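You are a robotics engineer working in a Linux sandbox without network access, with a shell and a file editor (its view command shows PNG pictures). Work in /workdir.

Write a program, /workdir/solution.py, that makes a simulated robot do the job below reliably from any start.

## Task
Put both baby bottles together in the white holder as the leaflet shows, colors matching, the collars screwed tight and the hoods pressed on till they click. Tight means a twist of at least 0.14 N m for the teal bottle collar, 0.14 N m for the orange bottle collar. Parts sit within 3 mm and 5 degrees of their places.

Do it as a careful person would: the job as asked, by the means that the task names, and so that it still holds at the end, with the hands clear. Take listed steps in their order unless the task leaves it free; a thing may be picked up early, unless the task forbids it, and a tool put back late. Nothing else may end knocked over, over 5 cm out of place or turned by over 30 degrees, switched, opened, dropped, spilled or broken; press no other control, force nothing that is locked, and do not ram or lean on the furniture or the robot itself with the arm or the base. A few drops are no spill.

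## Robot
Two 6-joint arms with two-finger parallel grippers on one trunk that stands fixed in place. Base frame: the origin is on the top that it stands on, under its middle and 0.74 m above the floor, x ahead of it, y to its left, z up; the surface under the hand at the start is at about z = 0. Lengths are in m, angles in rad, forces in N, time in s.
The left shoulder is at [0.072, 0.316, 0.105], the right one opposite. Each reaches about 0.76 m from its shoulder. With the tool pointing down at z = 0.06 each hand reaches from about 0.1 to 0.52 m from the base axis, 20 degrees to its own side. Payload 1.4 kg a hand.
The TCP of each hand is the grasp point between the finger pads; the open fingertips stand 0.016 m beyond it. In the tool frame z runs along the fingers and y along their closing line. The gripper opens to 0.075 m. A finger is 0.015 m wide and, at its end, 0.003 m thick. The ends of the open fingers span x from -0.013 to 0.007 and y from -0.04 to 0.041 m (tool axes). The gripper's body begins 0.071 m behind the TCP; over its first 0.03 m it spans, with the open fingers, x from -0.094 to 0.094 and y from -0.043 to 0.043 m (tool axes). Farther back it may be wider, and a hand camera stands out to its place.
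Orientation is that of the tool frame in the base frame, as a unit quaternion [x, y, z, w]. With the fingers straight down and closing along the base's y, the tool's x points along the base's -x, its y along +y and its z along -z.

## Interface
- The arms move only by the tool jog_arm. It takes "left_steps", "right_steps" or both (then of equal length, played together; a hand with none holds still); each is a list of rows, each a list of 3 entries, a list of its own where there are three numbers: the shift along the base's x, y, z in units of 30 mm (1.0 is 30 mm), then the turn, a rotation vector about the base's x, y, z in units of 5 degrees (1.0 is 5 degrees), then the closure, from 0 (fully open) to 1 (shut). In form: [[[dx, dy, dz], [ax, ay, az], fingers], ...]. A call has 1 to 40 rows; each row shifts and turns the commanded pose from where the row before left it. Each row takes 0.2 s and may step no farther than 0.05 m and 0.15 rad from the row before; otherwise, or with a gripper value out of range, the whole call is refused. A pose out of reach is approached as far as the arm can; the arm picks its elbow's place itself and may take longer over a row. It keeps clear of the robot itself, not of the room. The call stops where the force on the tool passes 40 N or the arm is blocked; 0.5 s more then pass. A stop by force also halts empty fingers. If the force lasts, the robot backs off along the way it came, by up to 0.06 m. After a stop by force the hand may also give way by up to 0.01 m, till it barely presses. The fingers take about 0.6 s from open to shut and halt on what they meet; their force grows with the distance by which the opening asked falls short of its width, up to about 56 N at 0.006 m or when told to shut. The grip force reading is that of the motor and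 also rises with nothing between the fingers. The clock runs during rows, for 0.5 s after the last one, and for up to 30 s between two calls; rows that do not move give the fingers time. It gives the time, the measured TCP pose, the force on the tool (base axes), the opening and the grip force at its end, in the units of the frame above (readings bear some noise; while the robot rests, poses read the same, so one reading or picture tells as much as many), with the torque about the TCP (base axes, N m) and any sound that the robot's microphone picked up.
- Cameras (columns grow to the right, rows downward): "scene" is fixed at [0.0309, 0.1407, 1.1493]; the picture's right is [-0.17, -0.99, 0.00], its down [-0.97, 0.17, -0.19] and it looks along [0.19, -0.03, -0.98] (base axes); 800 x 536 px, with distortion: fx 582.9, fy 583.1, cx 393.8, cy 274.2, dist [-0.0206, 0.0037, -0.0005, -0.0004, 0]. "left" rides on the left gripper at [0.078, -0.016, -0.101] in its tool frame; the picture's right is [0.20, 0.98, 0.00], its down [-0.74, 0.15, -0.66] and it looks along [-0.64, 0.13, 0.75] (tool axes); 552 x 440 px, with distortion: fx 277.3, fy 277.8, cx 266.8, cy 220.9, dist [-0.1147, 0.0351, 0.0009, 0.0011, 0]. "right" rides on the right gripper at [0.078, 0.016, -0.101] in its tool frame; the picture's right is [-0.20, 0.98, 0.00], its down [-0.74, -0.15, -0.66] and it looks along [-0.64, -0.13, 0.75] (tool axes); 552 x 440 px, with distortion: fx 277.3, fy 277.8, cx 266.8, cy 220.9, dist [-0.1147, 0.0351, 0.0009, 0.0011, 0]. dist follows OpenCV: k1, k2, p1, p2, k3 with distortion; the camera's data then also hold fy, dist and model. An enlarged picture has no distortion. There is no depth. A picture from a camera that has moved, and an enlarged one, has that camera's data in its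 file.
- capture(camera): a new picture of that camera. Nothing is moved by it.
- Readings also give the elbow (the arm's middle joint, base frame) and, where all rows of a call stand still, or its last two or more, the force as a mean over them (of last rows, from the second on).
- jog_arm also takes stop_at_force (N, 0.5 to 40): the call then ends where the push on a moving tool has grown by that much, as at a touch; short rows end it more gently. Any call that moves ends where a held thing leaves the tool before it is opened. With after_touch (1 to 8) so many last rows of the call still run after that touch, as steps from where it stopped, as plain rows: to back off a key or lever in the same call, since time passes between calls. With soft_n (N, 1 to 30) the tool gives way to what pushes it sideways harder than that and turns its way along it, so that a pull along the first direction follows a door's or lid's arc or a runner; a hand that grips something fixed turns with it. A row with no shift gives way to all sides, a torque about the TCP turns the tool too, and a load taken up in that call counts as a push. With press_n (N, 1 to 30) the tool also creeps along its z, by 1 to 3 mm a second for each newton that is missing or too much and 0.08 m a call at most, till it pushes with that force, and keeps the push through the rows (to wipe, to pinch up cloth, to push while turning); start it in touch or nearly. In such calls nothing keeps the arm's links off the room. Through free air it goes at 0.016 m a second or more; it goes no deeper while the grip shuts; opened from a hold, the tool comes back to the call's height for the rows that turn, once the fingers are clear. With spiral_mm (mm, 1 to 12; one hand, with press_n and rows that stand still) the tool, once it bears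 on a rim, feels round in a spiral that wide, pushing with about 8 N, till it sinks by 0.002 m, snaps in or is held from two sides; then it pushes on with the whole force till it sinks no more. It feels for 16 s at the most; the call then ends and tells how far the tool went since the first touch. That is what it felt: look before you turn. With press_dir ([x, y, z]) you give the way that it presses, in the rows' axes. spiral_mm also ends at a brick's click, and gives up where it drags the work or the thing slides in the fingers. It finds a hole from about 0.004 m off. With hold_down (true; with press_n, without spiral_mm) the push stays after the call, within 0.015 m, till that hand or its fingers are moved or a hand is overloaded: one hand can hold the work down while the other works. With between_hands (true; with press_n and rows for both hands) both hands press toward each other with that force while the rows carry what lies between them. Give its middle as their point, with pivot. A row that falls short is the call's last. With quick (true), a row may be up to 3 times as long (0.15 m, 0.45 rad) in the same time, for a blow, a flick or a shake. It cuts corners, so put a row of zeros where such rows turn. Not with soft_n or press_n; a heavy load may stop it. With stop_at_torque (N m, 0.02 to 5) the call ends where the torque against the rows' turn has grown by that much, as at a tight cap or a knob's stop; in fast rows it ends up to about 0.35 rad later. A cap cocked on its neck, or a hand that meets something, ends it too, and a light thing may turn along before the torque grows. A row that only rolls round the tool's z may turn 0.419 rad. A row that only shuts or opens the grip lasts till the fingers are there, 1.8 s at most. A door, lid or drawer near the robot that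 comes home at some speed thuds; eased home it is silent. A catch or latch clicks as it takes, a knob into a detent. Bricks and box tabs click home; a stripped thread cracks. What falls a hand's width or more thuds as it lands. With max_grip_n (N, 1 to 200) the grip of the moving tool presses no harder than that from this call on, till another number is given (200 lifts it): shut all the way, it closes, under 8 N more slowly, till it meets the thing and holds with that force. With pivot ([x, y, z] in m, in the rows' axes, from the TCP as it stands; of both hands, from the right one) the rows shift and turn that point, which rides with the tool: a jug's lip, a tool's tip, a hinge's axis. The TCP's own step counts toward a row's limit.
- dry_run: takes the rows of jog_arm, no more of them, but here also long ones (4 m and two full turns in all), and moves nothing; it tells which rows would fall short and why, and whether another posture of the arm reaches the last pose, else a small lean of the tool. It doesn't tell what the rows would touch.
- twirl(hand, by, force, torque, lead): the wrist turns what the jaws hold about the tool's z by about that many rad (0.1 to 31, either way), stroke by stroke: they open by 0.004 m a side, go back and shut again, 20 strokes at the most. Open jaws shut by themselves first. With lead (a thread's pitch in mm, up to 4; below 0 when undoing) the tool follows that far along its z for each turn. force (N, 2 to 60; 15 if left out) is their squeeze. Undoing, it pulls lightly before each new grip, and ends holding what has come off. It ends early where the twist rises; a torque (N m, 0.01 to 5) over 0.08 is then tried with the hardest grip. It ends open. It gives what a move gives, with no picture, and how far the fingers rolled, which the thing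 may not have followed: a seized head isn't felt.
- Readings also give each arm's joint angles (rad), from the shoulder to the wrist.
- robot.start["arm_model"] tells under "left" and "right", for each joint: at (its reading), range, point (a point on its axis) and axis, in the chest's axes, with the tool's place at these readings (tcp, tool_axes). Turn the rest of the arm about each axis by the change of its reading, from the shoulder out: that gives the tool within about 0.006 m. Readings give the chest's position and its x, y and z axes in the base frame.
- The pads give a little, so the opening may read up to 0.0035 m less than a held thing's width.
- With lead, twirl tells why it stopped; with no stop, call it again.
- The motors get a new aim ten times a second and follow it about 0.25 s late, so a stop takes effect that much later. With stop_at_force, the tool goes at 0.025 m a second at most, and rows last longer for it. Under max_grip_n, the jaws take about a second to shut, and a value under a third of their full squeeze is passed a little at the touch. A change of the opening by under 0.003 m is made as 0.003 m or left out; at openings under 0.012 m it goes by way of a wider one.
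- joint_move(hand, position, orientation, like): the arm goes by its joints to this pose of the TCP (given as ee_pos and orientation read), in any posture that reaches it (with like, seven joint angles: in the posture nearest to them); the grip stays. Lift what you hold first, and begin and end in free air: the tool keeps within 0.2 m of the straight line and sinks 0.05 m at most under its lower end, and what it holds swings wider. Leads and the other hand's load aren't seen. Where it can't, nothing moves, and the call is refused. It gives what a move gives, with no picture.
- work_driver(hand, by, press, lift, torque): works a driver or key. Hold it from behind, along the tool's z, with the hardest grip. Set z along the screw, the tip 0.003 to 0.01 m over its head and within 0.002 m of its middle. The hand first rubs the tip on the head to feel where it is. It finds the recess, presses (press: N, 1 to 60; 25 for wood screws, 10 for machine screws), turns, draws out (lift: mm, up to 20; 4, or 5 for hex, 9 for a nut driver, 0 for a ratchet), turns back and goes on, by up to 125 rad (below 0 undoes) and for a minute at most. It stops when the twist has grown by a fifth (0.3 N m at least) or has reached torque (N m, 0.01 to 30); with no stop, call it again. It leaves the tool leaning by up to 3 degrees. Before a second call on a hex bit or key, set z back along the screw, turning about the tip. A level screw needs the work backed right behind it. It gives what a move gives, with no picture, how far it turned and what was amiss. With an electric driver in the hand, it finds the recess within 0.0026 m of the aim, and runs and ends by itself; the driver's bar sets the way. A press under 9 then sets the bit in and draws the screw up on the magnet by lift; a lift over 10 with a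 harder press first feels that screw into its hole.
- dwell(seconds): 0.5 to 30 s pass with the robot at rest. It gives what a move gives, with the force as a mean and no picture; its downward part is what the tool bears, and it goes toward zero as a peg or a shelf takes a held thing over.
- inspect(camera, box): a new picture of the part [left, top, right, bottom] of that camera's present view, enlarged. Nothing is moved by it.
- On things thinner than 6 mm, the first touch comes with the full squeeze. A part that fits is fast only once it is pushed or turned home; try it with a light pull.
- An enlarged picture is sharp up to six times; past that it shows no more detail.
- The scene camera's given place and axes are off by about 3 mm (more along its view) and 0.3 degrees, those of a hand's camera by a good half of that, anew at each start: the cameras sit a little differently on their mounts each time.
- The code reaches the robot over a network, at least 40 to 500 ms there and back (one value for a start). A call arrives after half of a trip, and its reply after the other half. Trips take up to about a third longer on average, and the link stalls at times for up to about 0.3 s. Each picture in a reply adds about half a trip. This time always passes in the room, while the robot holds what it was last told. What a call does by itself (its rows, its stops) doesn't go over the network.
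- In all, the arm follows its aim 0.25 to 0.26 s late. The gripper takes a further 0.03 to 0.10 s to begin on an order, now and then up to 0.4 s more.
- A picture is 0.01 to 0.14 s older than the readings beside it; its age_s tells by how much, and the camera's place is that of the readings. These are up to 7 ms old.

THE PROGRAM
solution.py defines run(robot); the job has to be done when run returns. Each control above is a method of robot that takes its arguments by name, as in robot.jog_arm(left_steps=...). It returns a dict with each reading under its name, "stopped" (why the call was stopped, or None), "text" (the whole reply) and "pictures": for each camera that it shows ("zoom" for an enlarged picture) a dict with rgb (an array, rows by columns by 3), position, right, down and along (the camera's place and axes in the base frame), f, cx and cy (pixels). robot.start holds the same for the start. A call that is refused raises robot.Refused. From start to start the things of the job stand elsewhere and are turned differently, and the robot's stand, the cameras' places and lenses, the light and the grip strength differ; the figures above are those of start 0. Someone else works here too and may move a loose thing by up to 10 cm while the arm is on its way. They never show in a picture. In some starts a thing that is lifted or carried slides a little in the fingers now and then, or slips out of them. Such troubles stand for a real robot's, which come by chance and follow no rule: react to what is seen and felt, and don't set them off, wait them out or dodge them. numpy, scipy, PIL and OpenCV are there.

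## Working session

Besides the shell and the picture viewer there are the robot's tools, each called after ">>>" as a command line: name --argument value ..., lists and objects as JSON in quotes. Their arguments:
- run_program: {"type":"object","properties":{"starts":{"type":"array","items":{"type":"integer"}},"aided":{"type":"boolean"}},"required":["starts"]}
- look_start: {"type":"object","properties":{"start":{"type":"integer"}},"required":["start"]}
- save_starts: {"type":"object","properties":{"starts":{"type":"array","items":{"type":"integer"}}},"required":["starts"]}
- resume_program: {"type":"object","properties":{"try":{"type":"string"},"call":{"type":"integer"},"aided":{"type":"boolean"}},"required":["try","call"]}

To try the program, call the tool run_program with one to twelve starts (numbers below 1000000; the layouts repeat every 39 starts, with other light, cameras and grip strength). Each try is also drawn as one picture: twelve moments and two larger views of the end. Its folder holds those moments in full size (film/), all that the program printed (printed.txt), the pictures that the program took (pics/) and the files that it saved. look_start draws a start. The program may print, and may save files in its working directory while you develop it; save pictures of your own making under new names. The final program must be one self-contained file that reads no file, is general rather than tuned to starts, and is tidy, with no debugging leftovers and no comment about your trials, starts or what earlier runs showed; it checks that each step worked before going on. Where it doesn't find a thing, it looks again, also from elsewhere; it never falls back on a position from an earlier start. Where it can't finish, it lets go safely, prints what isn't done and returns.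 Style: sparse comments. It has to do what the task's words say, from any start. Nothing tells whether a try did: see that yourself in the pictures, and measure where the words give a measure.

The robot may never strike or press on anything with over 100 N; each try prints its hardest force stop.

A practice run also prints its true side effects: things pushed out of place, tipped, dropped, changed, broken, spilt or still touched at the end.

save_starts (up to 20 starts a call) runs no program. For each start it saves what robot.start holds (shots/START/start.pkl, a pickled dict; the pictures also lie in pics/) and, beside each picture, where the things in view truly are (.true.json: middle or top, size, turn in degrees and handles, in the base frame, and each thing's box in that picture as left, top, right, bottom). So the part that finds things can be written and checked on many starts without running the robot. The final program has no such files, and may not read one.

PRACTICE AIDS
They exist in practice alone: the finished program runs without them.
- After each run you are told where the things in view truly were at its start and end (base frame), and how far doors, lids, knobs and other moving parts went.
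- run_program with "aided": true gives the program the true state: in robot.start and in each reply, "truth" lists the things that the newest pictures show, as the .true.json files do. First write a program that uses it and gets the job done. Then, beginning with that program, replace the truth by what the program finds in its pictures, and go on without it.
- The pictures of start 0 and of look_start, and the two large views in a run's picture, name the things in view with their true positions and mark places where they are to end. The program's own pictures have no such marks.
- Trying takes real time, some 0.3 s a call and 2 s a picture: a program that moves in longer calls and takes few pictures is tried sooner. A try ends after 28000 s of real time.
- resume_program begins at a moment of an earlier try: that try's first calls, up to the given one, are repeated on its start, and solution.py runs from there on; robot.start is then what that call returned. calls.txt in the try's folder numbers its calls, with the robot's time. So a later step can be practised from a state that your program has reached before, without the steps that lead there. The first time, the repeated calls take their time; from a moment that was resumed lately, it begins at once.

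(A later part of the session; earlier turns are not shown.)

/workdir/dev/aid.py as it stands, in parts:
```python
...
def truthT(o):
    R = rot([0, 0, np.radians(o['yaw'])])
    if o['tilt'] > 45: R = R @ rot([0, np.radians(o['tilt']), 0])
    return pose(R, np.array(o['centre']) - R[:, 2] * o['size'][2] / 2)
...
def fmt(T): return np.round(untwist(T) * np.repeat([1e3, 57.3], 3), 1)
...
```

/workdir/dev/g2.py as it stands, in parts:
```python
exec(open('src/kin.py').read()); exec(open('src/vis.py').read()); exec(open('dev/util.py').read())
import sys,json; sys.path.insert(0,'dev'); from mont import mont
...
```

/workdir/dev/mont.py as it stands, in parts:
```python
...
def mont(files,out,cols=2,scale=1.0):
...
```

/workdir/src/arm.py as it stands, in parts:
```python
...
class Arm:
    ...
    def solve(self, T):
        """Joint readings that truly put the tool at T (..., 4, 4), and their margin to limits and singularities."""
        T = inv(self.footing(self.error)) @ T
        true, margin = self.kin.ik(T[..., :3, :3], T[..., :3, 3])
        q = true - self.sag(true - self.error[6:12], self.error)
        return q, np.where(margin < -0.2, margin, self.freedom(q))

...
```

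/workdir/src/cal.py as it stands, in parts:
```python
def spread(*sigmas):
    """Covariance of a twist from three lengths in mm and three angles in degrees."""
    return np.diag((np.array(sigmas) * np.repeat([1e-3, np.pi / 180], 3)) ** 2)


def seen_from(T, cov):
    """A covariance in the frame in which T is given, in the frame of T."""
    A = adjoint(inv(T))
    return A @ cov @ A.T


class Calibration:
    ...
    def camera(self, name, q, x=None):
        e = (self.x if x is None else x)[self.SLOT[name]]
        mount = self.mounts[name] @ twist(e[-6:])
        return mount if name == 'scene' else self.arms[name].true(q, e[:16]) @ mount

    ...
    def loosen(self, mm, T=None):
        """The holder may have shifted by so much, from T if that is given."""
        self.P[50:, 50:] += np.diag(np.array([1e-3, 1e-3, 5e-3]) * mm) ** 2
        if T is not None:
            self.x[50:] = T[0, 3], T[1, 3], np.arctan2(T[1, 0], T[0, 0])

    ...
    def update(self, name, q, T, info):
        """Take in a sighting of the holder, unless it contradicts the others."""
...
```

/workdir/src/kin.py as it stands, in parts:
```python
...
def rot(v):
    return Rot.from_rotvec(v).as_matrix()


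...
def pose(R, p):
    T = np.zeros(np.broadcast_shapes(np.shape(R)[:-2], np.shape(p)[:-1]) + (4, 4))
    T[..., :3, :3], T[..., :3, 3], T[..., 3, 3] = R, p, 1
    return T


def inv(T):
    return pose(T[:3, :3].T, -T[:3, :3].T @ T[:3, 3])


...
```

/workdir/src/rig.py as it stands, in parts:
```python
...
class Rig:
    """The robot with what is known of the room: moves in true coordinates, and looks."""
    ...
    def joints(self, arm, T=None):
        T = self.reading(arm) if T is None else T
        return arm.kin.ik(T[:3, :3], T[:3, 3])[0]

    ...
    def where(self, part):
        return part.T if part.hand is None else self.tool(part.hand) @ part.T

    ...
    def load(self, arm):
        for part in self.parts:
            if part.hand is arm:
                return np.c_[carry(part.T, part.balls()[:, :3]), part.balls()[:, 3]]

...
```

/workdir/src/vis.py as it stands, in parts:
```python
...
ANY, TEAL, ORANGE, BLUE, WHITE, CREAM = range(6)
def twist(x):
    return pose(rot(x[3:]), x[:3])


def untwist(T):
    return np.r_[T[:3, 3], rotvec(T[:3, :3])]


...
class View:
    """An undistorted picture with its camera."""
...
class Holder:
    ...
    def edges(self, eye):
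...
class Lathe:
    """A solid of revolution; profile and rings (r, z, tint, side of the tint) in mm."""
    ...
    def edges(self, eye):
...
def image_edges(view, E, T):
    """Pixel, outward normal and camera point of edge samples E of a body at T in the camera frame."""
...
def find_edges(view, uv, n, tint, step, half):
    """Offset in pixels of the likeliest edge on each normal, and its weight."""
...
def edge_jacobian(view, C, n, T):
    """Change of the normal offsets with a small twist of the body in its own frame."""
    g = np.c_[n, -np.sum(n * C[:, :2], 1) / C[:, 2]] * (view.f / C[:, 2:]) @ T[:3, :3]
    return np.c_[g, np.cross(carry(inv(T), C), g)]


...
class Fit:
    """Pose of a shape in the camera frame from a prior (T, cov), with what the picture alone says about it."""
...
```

>>> run_program --starts '[29,38]' --aided true

```text
start 29: the program ran to its end; ended at 208 s after 110 calls; force stops 0; side effects: none; picture: runs/010_start29/film.png
truly, at the start (base frame, m): bottle holder middle [0.295, 0.0, 0.016], turned -90.0 degrees; tall baby bottle middle [0.515, 0.304, 0.07], turned 81.0 degrees; long vent tube middle [0.307, 0.231, 0.013], turned -25.0 degrees; wide teat middle [0.191, 0.272, 0.019], turned -156.0 degrees; short baby bottle middle [0.2, 0.178, 0.045], turned -98.0 degrees; short vent tube middle [0.445, 0.179, 0.017], turned -97.0 degrees; wide teat middle [0.281, -0.206, 0.019], turned 121.0 degrees; teal bottle collar middle [0.373, -0.19, 0.01], turned -124.0 degrees; teal bottle hood middle [0.43, -0.289, 0.024], turned -23.0 degrees; orange bottle collar middle [0.165, -0.016, 0.01], turned -132.0 degrees; orange bottle hood middle [0.189, -0.346, 0.024], turned 86.0 degrees; drying stand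 middle [0.41, 0.235, 0.023], turned -90.0 degrees; pink button rim middle [0.315, -0.54, 0.012], turned -90.0 degrees; blue button rim middle [0.245, -0.54, 0.012], turned -90.0 degrees; orange button rim middle [0.385, -0.61, 0.012], turned -90.0 degrees; red button rim middle [0.315, -0.61, 0.012], turned -90.0 degrees
truly, at the end (base frame, m): bottle holder middle [0.295, 0.0, 0.016], turned -90.0 degrees; tall baby bottle middle [0.515, 0.304, 0.07], turned 81.0 degrees; long vent tube middle [0.307, 0.231, 0.013], turned -25.0 degrees; wide teat middle [0.191, 0.272, 0.019], turned -156.0 degrees; short baby bottle middle [0.2, 0.178, 0.045], turned -98.0 degrees; short vent tube middle [0.445, 0.179, 0.017], turned -97.0 degrees; wide teat middle [0.281, -0.206, 0.019], turned 121.0 degrees; teal bottle collar middle [0.373, -0.19, 0.01], turned -124.0 degrees; teal bottle hood middle [0.43, -0.289, 0.024], turned -23.0 degrees; orange bottle collar middle [0.165, -0.016, 0.01], turned -132.0 degrees; orange bottle hood middle [0.189, -0.346, 0.024], turned 86.0 degrees; pink button rim middle [0.315, -0.54, 0.012], turned -90.0 degrees; purple button rim middle [0.245, -0.61, 0.012], turned -90.0 degrees; orange button rim middle [0.385, -0.61, 0.012], turned -90.0 degrees; green button rim middle [0.385, -0.68, 0.012], turned -90.0 degrees; drying stand middle [0.41, 0.235, 0.023], turned -90.0 degrees

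start 38: the program ran to its end; ended at 197 s after 113 calls; force stops 0; side effects: none; picture: runs/010_start38/film.png
truly, at the start (base frame, m): bottle holder middle [0.285, 0.016, 0.016], turned -89.0 degrees; tall baby bottle middle [0.312, 0.46, 0.07], turned 114.0 degrees; long vent tube middle [0.301, 0.261, 0.013], turned -117.0 degrees; wide teat middle [0.412, 0.025, 0.019], turned 153.0 degrees; short baby bottle middle [0.12, -0.017, 0.045], turned 83.0 degrees; short vent tube middle [0.581, 0.263, 0.013], turned -85.0 degrees; wide teat middle [0.06, 0.157, 0.019], turned 174.0 degrees; teal bottle collar middle [0.269, -0.326, 0.01], turned 18.0 degrees; teal bottle hood middle [0.395, -0.067, 0.024], turned 67.0 degrees; orange bottle collar middle [0.123, 0.066, 0.01], turned -178.0 degrees; orange bottle hood middle [0.225, -0.183, 0.024], turned 157.0 degrees; drying stand middle [0.41, 0.235, 0.023], turned -90.0 degrees; pink button rim middle [0.315, -0.54, 0.012], turned -90.0 degrees; blue button rim middle [0.245, -0.54, 0.012], turned -90.0 degrees; leaflet middle [0.576, -0.03, 0.133], turned -88.0 degrees; orange button rim middle [0.385, -0.61, 0.012], turned -90.0 degrees
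truly, at the end (base frame, m): bottle holder middle [0.285, 0.016, 0.016], turned -89.0 degrees; tall baby bottle middle [0.312, 0.46, 0.07], turned 114.0 degrees; long vent tube middle [0.301, 0.261, 0.013], turned -117.0 degrees; wide teat middle [0.412, 0.025, 0.019], turned 153.0 degrees; short baby bottle middle [0.12, -0.017, 0.045], turned 83.0 degrees; short vent tube middle [0.581, 0.263, 0.013], turned -85.0 degrees; wide teat middle [0.06, 0.157, 0.019], turned 174.0 degrees; teal bottle collar middle [0.269, -0.326, 0.01], turned 18.0 degrees; teal bottle hood middle [0.395, -0.067, 0.024], turned 67.0 degrees; orange bottle collar middle [0.123, 0.066, 0.01], turned -178.0 degrees; orange bottle hood middle [0.225, -0.183, 0.024], turned 157.0 degrees; blue button rim middle [0.245, -0.54, 0.012], turned -90.0 degrees; pink button rim middle [0.315, -0.54, 0.012], turned -90.0 degrees; purple button rim middle [0.245, -0.61, 0.012], turned -90.0 degrees; red button rim middle [0.315, -0.61, 0.012], turned -90.0 degrees; orange button rim middle [0.385, -0.61, 0.012], turned -90.0 degrees
```

```bash
cd /workdir; for s in 29 38; do tail -n +2 runs/010_start$s/printed.txt | cut -c1-130 | grep -v '^ *$'; done
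```

```text
scene True 3.0 [-4.2 -6.1  8.3 -0.   0.1  0.1] None 7.6
dict_keys(['stopped', 'text', 't', 'left_ee_pos', 'left_orientation', 'left_force', 'left_torque', 'left_opening', 'left_gripper_f
left True 4.7 [ -1.5 -14.2  -3.6  -4.2  -0.5  -0.7] [ 0.31 -0.03  1.79  1.27  0.88 -0.89] 14.2
left True 1.5 [-1.9  1.2 -2.8 -0.5  0.2  0.1] [1.24 0.35 1.29 1.46 2.06 1.78] 20.7
left True 8.1 [-2.8  3.2 -0.3 -0.1 -0.1  0.3] [ 1.07 -0.43  2.22  0.7   1.72 -0.19] 26.6
left True 5.3 [ 2.5 -2.1 -0.9 -0.2 -0.  -0.1] [ 1.21  0.3   1.51  1.28  1.87 -1.45] 32.3
left True 2.3 [-0.5  0.6  0.1 -0.  -0.   0.2] [0.83 0.01 1.61 1.19 1.47 0.65] 39.6
left True 0.2 [-0.2 -0.1 -0.1 -0.   0.1  0. ] [ 0.8   0.48  1.21  1.38  1.3  -0.54] 44.7
left True 0.7 [ 0.6 -0.3 -0.1  0.  -0.  -0. ] [ 1.17 -0.35  2.09  0.84  1.88  1.15] 50.2
left True 2.8 [-0.7  0.7 -0.2 -0.1  0.1  0. ] [ 0.82  0.11  1.74  1.02  1.26 -1.4 ] 57.1
left True 0.5 [ 0.2  0.3 -0.  -0.  -0.1 -0. ] [ 0.64  0.32  1.37  1.44  1.14 -1.84] 60.6
left True 3.4 [ 0.8 -0.9  0.1 -0.  -0.1 -0.1] [ 0.72 -0.2   1.93  0.95  1.29 -0.27] 65.9
left True 0.8 [ 0.3 -0.1  0.   0.   0.  -0.1] [ 1.1  -0.02  1.73  1.08  1.76 -0.38] 69.8
left True 0.8 [ 0.4 -0.1 -0.3 -0.   0.  -0.1] [1.13 0.33 1.24 1.46 1.83 0.6 ] 74.4
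left True 10.8 [-1.1  1.1 -0.   0.1 -0.1  0.2] [1.04 0.1  1.76 1.03 1.92 1.66] 79.7
left True 2.2 [ 0.7 -0.  -0.2  0.  -0.  -0.1] [ 1.09  0.35  1.24  1.45  1.74 -0.55] 86.6
left True 1.1 [-0.1 -0.1 -0.4 -0.  -0.   0.1] [0.77 0.43 1.28 1.34 1.44 0.7 ] 92.5
left True 2.3 [ 0.4 -0.7 -0.5 -0.1 -0.  -0.1] [ 0.75 -0.35  2.21  0.62  1.35  0.27] 96.8
left True 1.5 [ 0.3 -0.6 -0.4 -0.  -0.  -0.1] [ 0.75 -0.35  2.21  0.62  1.35  0.27] 100.0
left True 1.0 [ 0.3 -0.5 -0.3 -0.  -0.  -0.1] [ 0.75 -0.35  2.21  0.62  1.35  0.27] 103.2
right True 0.6 [-3.2 -4.2 -0.4 -1.4  0.8  0.2] [ 0.34  0.07  1.75  1.23  0.86 -1.13] 114.0
right True 2.2 [ 6.3 -2.7 -2.8 -0.4 -0.5 -0.1] [1.36 0.19 1.66 1.2  2.25 1.93] 121.2
right True 6.6 [ 1.   1.6  2.   0.1  0.2 -0.4] [ 0.93 -0.5   2.29  0.64  1.58  0.25] 126.2
right True 1.6 [-1.   0.  -0.9 -0.1 -0.1  0. ] [0.97 0.21 1.31 1.42 1.6  0.16] 130.2
right True 0.2 [-0.1  0.4  0.2  0.  -0.1 -0. ] [ 1.06  0.19  1.58  1.24  1.7  -1.88] 136.8
right True 1.7 [ 0.4  0.4  0.6  0.1 -0.  -0.2] [ 0.41 -0.41  2.32  0.72  0.92 -1.43] 141.9
right True 2.1 [-1.  -0.6  0.2 -0.1  0.2  0.1] [0.81 0.23 1.37 1.37 1.5  1.92] 150.3
right True 1.1 [-0.5 -0.1  0.7 -0.   0.   0. ] [ 1.38 -0.24  2.03  0.91  2.1   0.6 ] 156.6
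right True 1.6 [ 0.2  0.4 -0.3 -0.   0.  -0.1] [0.8  0.02 1.8  0.91 1.4  0.14] 160.5
right True 2.6 [ 0.7  0.6 -0.1  0.  -0.1 -0.1] [ 0.76  0.26  1.4   1.36  1.3  -1.14] 165.6
right True 1.2 [-0.2  0.1 -0.5 -0.  -0.   0. ] [1.11 0.21 1.66 0.99 2.   0.83] 171.4
right True 2.0 [ 0.7  0.3  0.3 -0.  -0.1 -0.1] [ 0.82 -0.1   1.84  1.03  1.4  -1.29] 177.6
right True 2.5 [-0.6 -0.4 -0.4 -0.1 -0.   0.1] [ 1.1   0.12  1.65  1.07  1.77 -0.3 ] 181.8
right True 1.9 [ 0.3  0.7  0.3  0.1  0.1 -0.1] [ 0.34 -0.4   2.28  0.78  0.86 -0.43] 186.3
right True 0.1 [ 0.   0.   0.1  0.  -0.   0. ] [1.05 0.02 1.87 0.9  1.93 1.62] 192.2
right True 0.6 [ 0.2  0.4  0.   0.   0.  -0.1] [ 1.03 -0.16  1.81  1.05  1.69  0.64] 197.0
right True 0.5 [ 0.2  0.3 -0.1 -0.  -0.  -0.1] [ 1.03 -0.16  1.81  1.05  1.69  0.64] 200.4
right True 0.4 [ 0.1  0.3 -0.1  0.   0.  -0.1] [ 1.03 -0.16  1.81  1.05  1.69  0.64] 203.7
scene True 0.9 [-4.5 -5.1 -0.1 -0.2  0.2  0.1] None 7.1
dict_keys(['stopped', 'text', 't', 'left_ee_pos', 'left_orientation', 'left_force', 'left_torque', 'left_opening', 'left_gripper_f
left True 3.3 [ 3.  -3.  -5.7  0.9  0.4 -3.2] [ 0.27 -0.07  1.83  1.3   0.88 -0.93] 13.2
left True 3.0 [-8.7  1.8 -1.2 -1.1  1.  -0.1] [1.2  0.38 1.42 1.42 2.13 1.84] 19.6
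left True 3.0 [2.1 0.6 0.4 0.1 0.  0.2] [ 1.22  0.24  1.59  1.27  1.87 -1.43] 27.6
left True 3.5 [-0.8  0.1  0.3 -0.1 -0.2  0.2] [ 0.96 -0.33  2.29  0.5   1.6  -0.2 ] 33.0
left True 2.2 [-0.1  0.8  0.1 -0.1 -0.   0.1] [ 0.83 -0.07  1.69  1.18  1.47  0.66] 37.1
left True 4.2 [ 0.8 -0.2 -0.8 -0.   0.1 -0. ] [ 0.79  0.39  1.34  1.34  1.31 -0.55] 41.5
left True 3.8 [ 0.8 -0.8  0.2 -0.  -0.1 -0.1] [ 0.8   0.05  1.83  1.01  1.27 -1.41] 45.5
left True 1.9 [ 0.   0.7 -0.3  0.1 -0.1  0.1] [0.73 0.45 1.29 1.43 1.46 1.22] 52.7
left True 0.8 [ 0.4 -0.3 -0.  -0.1 -0.1 -0.1] [1.05 0.04 1.83 1.02 1.93 1.67] 56.0
left True 2.5 [ 0.8 -0.8  0.2  0.  -0.1 -0.1] [ 0.58 -0.44  2.06  1.04  1.2  -0.64] 62.0
left True 1.4 [-0.   0.3 -0.2  0.1 -0.1 -0. ] [ 0.61  0.25  1.48  1.43  1.14 -1.87] 66.4
left True 1.2 [ 0.7 -0.3  0.  -0.1 -0.  -0.1] [1.14 0.25 1.35 1.43 1.83 0.61] 72.3
left True 1.2 [-0.1  0.7  0.1  0.1 -0.   0.1] [ 1.12 -0.08  1.79  1.1   1.78 -0.35] 76.3
left True 2.6 [-0.7  0.3 -0.4 -0.1 -0.   0.1] [ 0.71 -0.64  2.23  0.9   1.33  0.33] 80.7
left True 0.1 [-0.  -0.1 -0.  -0.1  0.  -0. ] [ 0.98 -0.21  2.07  0.74  1.72  0.64] 83.7
left True 2.9 [ 0.8 -0.2 -0.3  0.  -0.  -0.1] [ 1.1   0.26  1.38  1.41  1.75 -0.55] 88.4
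left True 1.9 [ 0.7 -0.1 -0.2  0.  -0.  -0.1] [ 1.1   0.26  1.38  1.41  1.75 -0.55] 91.2
left True 1.3 [ 0.5 -0.1 -0.2  0.  -0.  -0.1] [ 1.1   0.26  1.38  1.41  1.75 -0.55] 94.0
right True 4.3 [-13.5  -5.8  15.4  -0.6   4.3  -0.3] [ 0.51 -0.13  1.84  1.13  1.03 -0.88] 105.2
right True 2.7 [-2.7 -6.  -4.  -0.5 -0.5  0. ] [1.36 0.23 1.44 1.34 2.1  1.59] 111.0
right True 10.3 [ 1.9  2.6  2.   0.2  0.2 -0.5] [ 1.16 -0.58  2.22  0.81  1.75  0.89] 114.5
right True 5.1 [-2.2  3.1  1.2  0.2  0.   0.1] [ 1.24  0.19  1.41  1.42  1.9  -1.72] 121.8
right True 1.7 [ 0.3  0.3 -0.3 -0.1  0.  -0.1] [0.88 0.46 1.16 1.41 1.46 0.17] 128.2
right True 0.7 [ 0.3  0.2 -0.5  0.1 -0.   0. ] [ 1.04 -0.25  1.91  1.01  1.64 -0.65] 132.3
right True 1.7 [ 0.2  0.4  0.   0.1  0.1 -0.2] [0.86 0.24 1.35 1.38 1.51 1.92] 139.3
right True 5.0 [ 1.3  0.1 -0.4 -0.1 -0.  -0.2] [ 0.84 -0.    1.81  0.91  1.45  0.64] 143.8
right True 1.8 [-0.4 -0.6  0.1 -0.1 -0.1  0.1] [ 0.81  0.29  1.35  1.37  1.3  -1.15] 152.7
right True 2.0 [-0.4 -0.4 -0.6 -0.   0.   0.1] [1.08 0.04 1.86 0.9  1.92 1.62] 159.4
right True 0.3 [-0.4 -0.  -0.   0.   0.   0. ] [1.17 0.05 1.44 1.38 1.76 0.21] 164.4
right True 1.8 [-0.2  0.1  0.3  0.1  0.2 -0.1] [ 0.55 -0.46  2.15  0.9   1.08 -0.14] 167.9
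right True 1.1 [ 0.4 -0.   0.3 -0.   0.  -0.1] [ 0.39  0.2   1.59  1.37  0.87 -1.53] 172.2
right True 1.5 [-0.5 -0.3 -0.1  0.   0.1  0.1] [ 0.75  0.05  1.76  1.08  1.2  -1.81] 175.9
right True 2.1 [-0.  -0.7 -0.6 -0.1 -0.   0. ] [1.15 0.41 1.17 1.46 1.84 0.84] 182.2
right True 11.2 [ 1.2  1.5 -0.3  0.1 -0.  -0.2] [ 1.08  0.26  1.56  1.05  1.68 -0.43] 186.8
right True 7.8 [ 0.9  1.3 -0.2  0.1 -0.  -0.1] [ 1.08  0.26  1.56  1.05  1.68 -0.43] 189.6
right True 5.1 [ 0.7  1.1 -0.2  0.1 -0.  -0.1] [ 1.08  0.26  1.56  1.05  1.68 -0.43] 192.3
```

```bash
cd /workdir; cat > dev/lib.py <<'E'
for f in ('src/kin.py','src/vis.py','src/arm.py','src/cal.py','src/parts.py','src/rig.py','dev/aid.py'): exec(open(f).read())
import sys; sys.path.insert(0,'dev'); from mont import mont
np.set_printoptions(suppress=True,linewidth=200)
rng=np.random.default_rng(0)
none=lambda P:np.zeros(len(P),bool)
class Fake:
    def __init__(s,n): s.start=pickle.load(open(f'shots/{n}/start.pkl','rb'))
def logview(e):
    v=View(dict(rgb=e['rgb'],f=e['f'],cx=e['c'][0],cy=e['c'][1],right=e['T'][:3,0],down=e['T'][:3,1],along=e['T'][:3,2],position=e['T'][:3,3])); v.name=e['name']; v.q=e['q']; return v
def draw(im,v,shape,T,col=(255,0,255),r=1):
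    for q in image_edges(v,shape.edges(inv(T)[:3,3]),T)[0]: cv2.circle(im,tuple(np.clip(np.round(q),-99,9999).astype(int)),r,col,-1)
E
cat > dev/prof.py <<'E'
exec(open('dev/lib.py').read())
rig=Rig(Fake(38)); cal=rig.cal; cal.loosen(.3,pose(rot([0,0,np.radians(-89)]),[.285,.016,0]))
for e in pickle.load(open('runs/010_start38/log.pkl','rb')):
    if 'obs' in e: cal.update(e['name'],e['q'],e['obs'],e['info'])
L=pickle.load(open('runs/009_start38/log.pkl','rb'))
def bot(h,t): return lambda p:Lathe([(p[0],0),(p[1],3),(p[1],p[2]),(p[3],p[2]+.01),(p[3],p[4]),(p[1],p[4]+.01),(p[1],p[5]),(p[6],p[7]),(p[6],h)],[WHITE]*4+[t]+[WHITE]*5,[(p[3],p[2],t,1),(p[3],p[4],t,-1)])
def vent(h): return lambda p:Lathe([(p[0]*.6,0),(p[0],2),(p[0],h-p[1]),(p[2],h-p[3]),(p[7],h-p[4]),(21,h-p[4]),(21,h-p[5]),(p[6],h-p[5]),(p[6],h)],BLUE)
M={
'teat':([0,1,2],lambda p:Lathe([(21,0),(21,p[0]),(p[1],p[0]),(p[2],p[3]),(p[4],p[5]),(p[6],p[7]),(p[8],p[9]),(p[10],38)],CREAM),[2.5,16.5,16,13,14.5,16.4,6,26,6.1,35,4]),
'collar':([3,4,5],lambda p:Lathe([(p[4],0),(p[4],p[0]),(p[1],p[0]),(p[1],p[2])],TEAL,[(p[3],p[2],TEAL,0)]),[10.2,24.5,20,17.5,28]),
'hood':([6,7,8],lambda p:Lathe([(p[4],0),(p[5],p[0]),(p[1],p[2]),(p[3],48)],TEAL),[20,17,44,13,28,28]),
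'short':([9,10,11],bot(90,ORANGE),[25,27,50,27.3,64,66,21,76]),
'tall':([12,13],bot(140,TEAL),[25,27,100,27.3,114,116,21,126]),
'lvent':([14,15,16],vent(141),[4.5,41,16,21,12,8,9.5,16]),
'svent':([17,18],vent(91),[4.5,41,16,21,12,8,9.5,16]),
}
ims=[]
for name in sys.argv[1:]:
    idx,make,p=M[name]; p=np.array(p,float); p0=p.copy()
    obs=[]
    for i in idx:
        v=View(L[i]['pic']); h=L[i]['cam']; v.T=cal.camera(h,rig.joints(rig.arms[h],v.T@inv(cal.mounts[h])))
        W=truthT(L[i]['o']); T0=inv(v.T)@W; cov=seen_from(T0,spread(1.5,1.5,1,.2,.2,.2))+spread(0,0,0,.3,.3,0)
        f=Fit(v,make(p),T0,cov*4,none,rng); obs.append([v,f.T,T0,cov])
    for it,step in enumerate((3,3,2,2,2,1,1,1,1)):
        sh=make(p); Js=[];ds=[];ws=[]; n6=6*len(obs); H=np.zeros((n6+len(p),)*2); g=np.zeros(len(H))
        for k,(v,T,T0,cov) in enumerate(obs):
            eye=inv(T)[:3,3];E=sh.edges(eye); uv,n,C=image_edges(v,E,T); d,w=find_edges(v,uv,n,E[:,9].astype(int),step,5)
            J=np.zeros((len(E),len(H))); J[:,6*k:6*k+6]=edge_jacobian(v,C,n,T)
            for j in range(len(p)):
                E2=make(p+np.eye(len(p))[j]*.01).edges(eye); u2=image_edges(v,E2,T)[0]
                D=np.linalg.norm(u2[None]-uv[:,None],axis=2); m=D.argmin(1)
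                J[:,n6+j]=np.where(D.min(1)<.5,np.sum((u2[m]-uv)*n,1)/.01,0)
            Js.append(J);ds.append(d);ws.append(w); S=np.linalg.inv(cov); H[6*k:6*k+6,6*k:6*k+6]=S; g[6*k:6*k+6]=-S@untwist(inv(T0)@T)
        H[n6:,n6:]=np.eye(len(p))*.2; g[n6:]=(p0-p)*.2
        J,d,w=np.vstack(Js),np.concatenate(ds),np.concatenate(ws); x=np.zeros(J.shape[1])
        for k in range(6):
            ww=w/(1+((d-J@x)/(step*(2 if k<2 else 1.2)))**2)**2
            x=np.linalg.solve(J.T@(J*ww[:,None])+H,J.T@(ww*d)+g)
        for k,o in enumerate(obs): o[1]=o[1]@twist(x[6*k:6*k+6])
        p=p+x[n6:]
    print(name,np.round(p,1),'rms',np.sqrt(np.average((d-J@x)**2,weights=ww)).round(2),'w',ww.mean().round(2))
    for v,T,T0,_ in obs:
        print('   ',fmt(inv(T0)@T))
        im=v.rgb[:,:,::-1].copy(); draw(im,v,make(p),T); ims.append(im)
mont(ims,'v/a.png',3,1)
E
python dev/prof.py collar teat hood
```

```text
collar [10.5 23.6 19.8 17.3 27.8] rms 0.4 w 0.58
    [-0.6  0.2  0.2  0.3  0.  -0. ]
    [-0.2 -0.4 -0.   0.  -0.1 -0. ]
    [ 0.3 -0.2 -0.1 -0.2 -0.1  0. ]
teat [ 2.8 17.5 15.4 14.3 15.  15.3  6.2 25.4  6.1 34.2  3.8] rms 0.29 w 0.66
    [-1.2  1.3  1.3  0.3  0.  -0. ]
    [ 0.6  0.1  0.6 -0.   0.  -0. ]
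    [ 0.9  0.6 -0.2 -0.1 -0.2 -0. ]
hood [18.3 17.2 44.1 13.4 28.1 28.1] rms 0.43 w 0.43
    [-0.3  1.2  0.2 -0.1 -0.1 -0. ]
    [-0.9 -0.6  0.5 -0.  -0.  -0. ]
    [-2.1 -0.2  0.   0.   0.1 -0.1]
```

View /workdir/v/a.png

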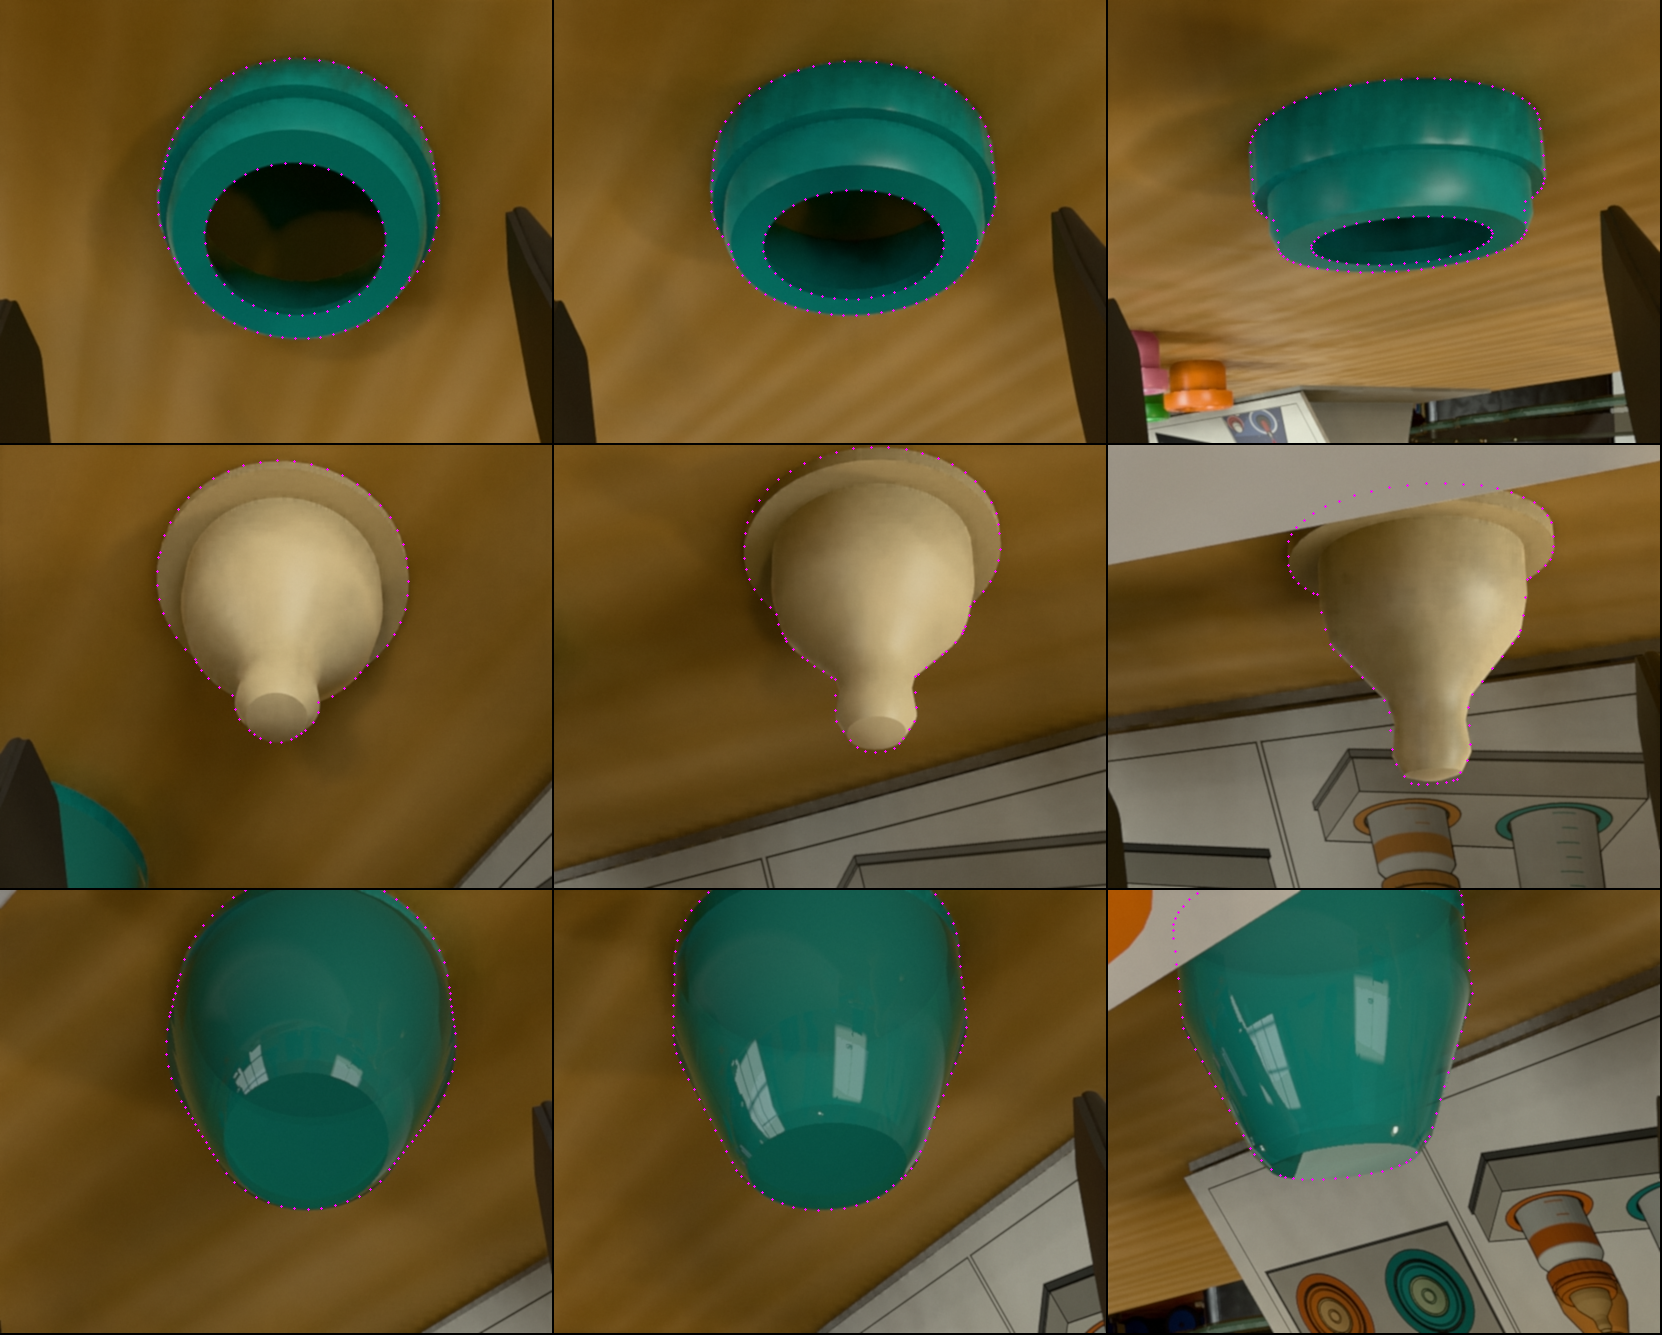

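```bash
cd /workdir; sed -i "s#mont(ims,'v/a.png',3,1)#mont(ims,'v/b.png',4,.9)#" dev/prof.py; python dev/prof.py short tall lvent svent
```

```text
short [25.2 28.2 48.3 28.3 64.4 65.  21.6 74.2] rms 0.29 w 0.66
    [ 0.  -0.4 -1.1 -0.   0.2  0. ]
    [-0.7 -0.  -0.7  0.   0.2  0. ]
    [-0.9 -0.1 -0.2 -0.2 -0.   0. ]
tall [ 25.   28.   99.2  28.1 114.9 114.7  21.4 124.8] rms 0.38 w 0.56
    [-1.1 -3.2  0.8 -0.6  0.3  0. ]
    [-1.5 -2.5  0.2 -0.3 -0.   0. ]
lvent [ 6.2 41.2 16.3 21.1 10.6  7.2  9.5 16. ] rms 0.78 w 0.02
    [ 0.3 -1.3  0.1  0.   0.  -0.1]
    [-2.   2.7  0.2 -0.2 -0.2  0.2]
    [ 4.1  1.5  0.7  0.1  0.2 -0. ]
svent [ 2.6 41.  16.6 20.8 14.3  5.8  9.5 16. ] rms 0.64 w 0.08
    [ 0.8 -2.2  0.8  0.2  0.  -0.1]
    [ 11.5 -14.1   1.2   1.4   1.1  -0.6]
```

```bash
cd /workdir; sed -i "s#R = R @ rot(\[0, np.radians(o\['tilt'\]), 0\])#R = R @ rot([np.radians(o['tilt']), 0, 0])#" dev/aid.py; sed -i "s#spread(0,0,0,.3,.3,0)#spread(0,0,0,1,1,0)#" dev/prof.py; python dev/prof.py short tall lvent svent
```

```text
short [25.1 28.2 48.4 28.3 64.4 65.1 21.6 74.2] rms 0.29 w 0.66
    [ 0.1 -0.4 -1.  -0.   0.3  0. ]
    [-0.7 -0.  -0.6  0.   0.3  0. ]
    [-0.8 -0.1 -0.2 -0.2  0.   0. ]
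tall [ 22.4  27.9  99.6  27.9 115.3 114.8  21.3 125. ] rms 0.36 w 0.56
    [-0.8 -2.8  1.5 -1.1  0.6  0. ]
    [-0.6 -1.3  0.1 -0.5  0.1  0. ]
lvent [ 5.  40.9 17.4 19.8 10.9  7.9 10.5 17.4] rms 0.33 w 0.67
    [-3.   0.1 -1.8 -0.9  1.1 -0.1]
    [-1.5  0.4 -1.2 -0.4  1.2 -0. ]
    [-2.   0.1 -1.  -0.2  0.8 -0.1]
svent [ 4.9 40.8 17.3 19.8 10.5  7.9  9.7 17.9] rms 0.27 w 0.79
    [-1.1  0.4 -0.4 -1.   2.1 -0. ]
    [-0.8  0.5 -1.4 -0.4  1.9  0. ]
```

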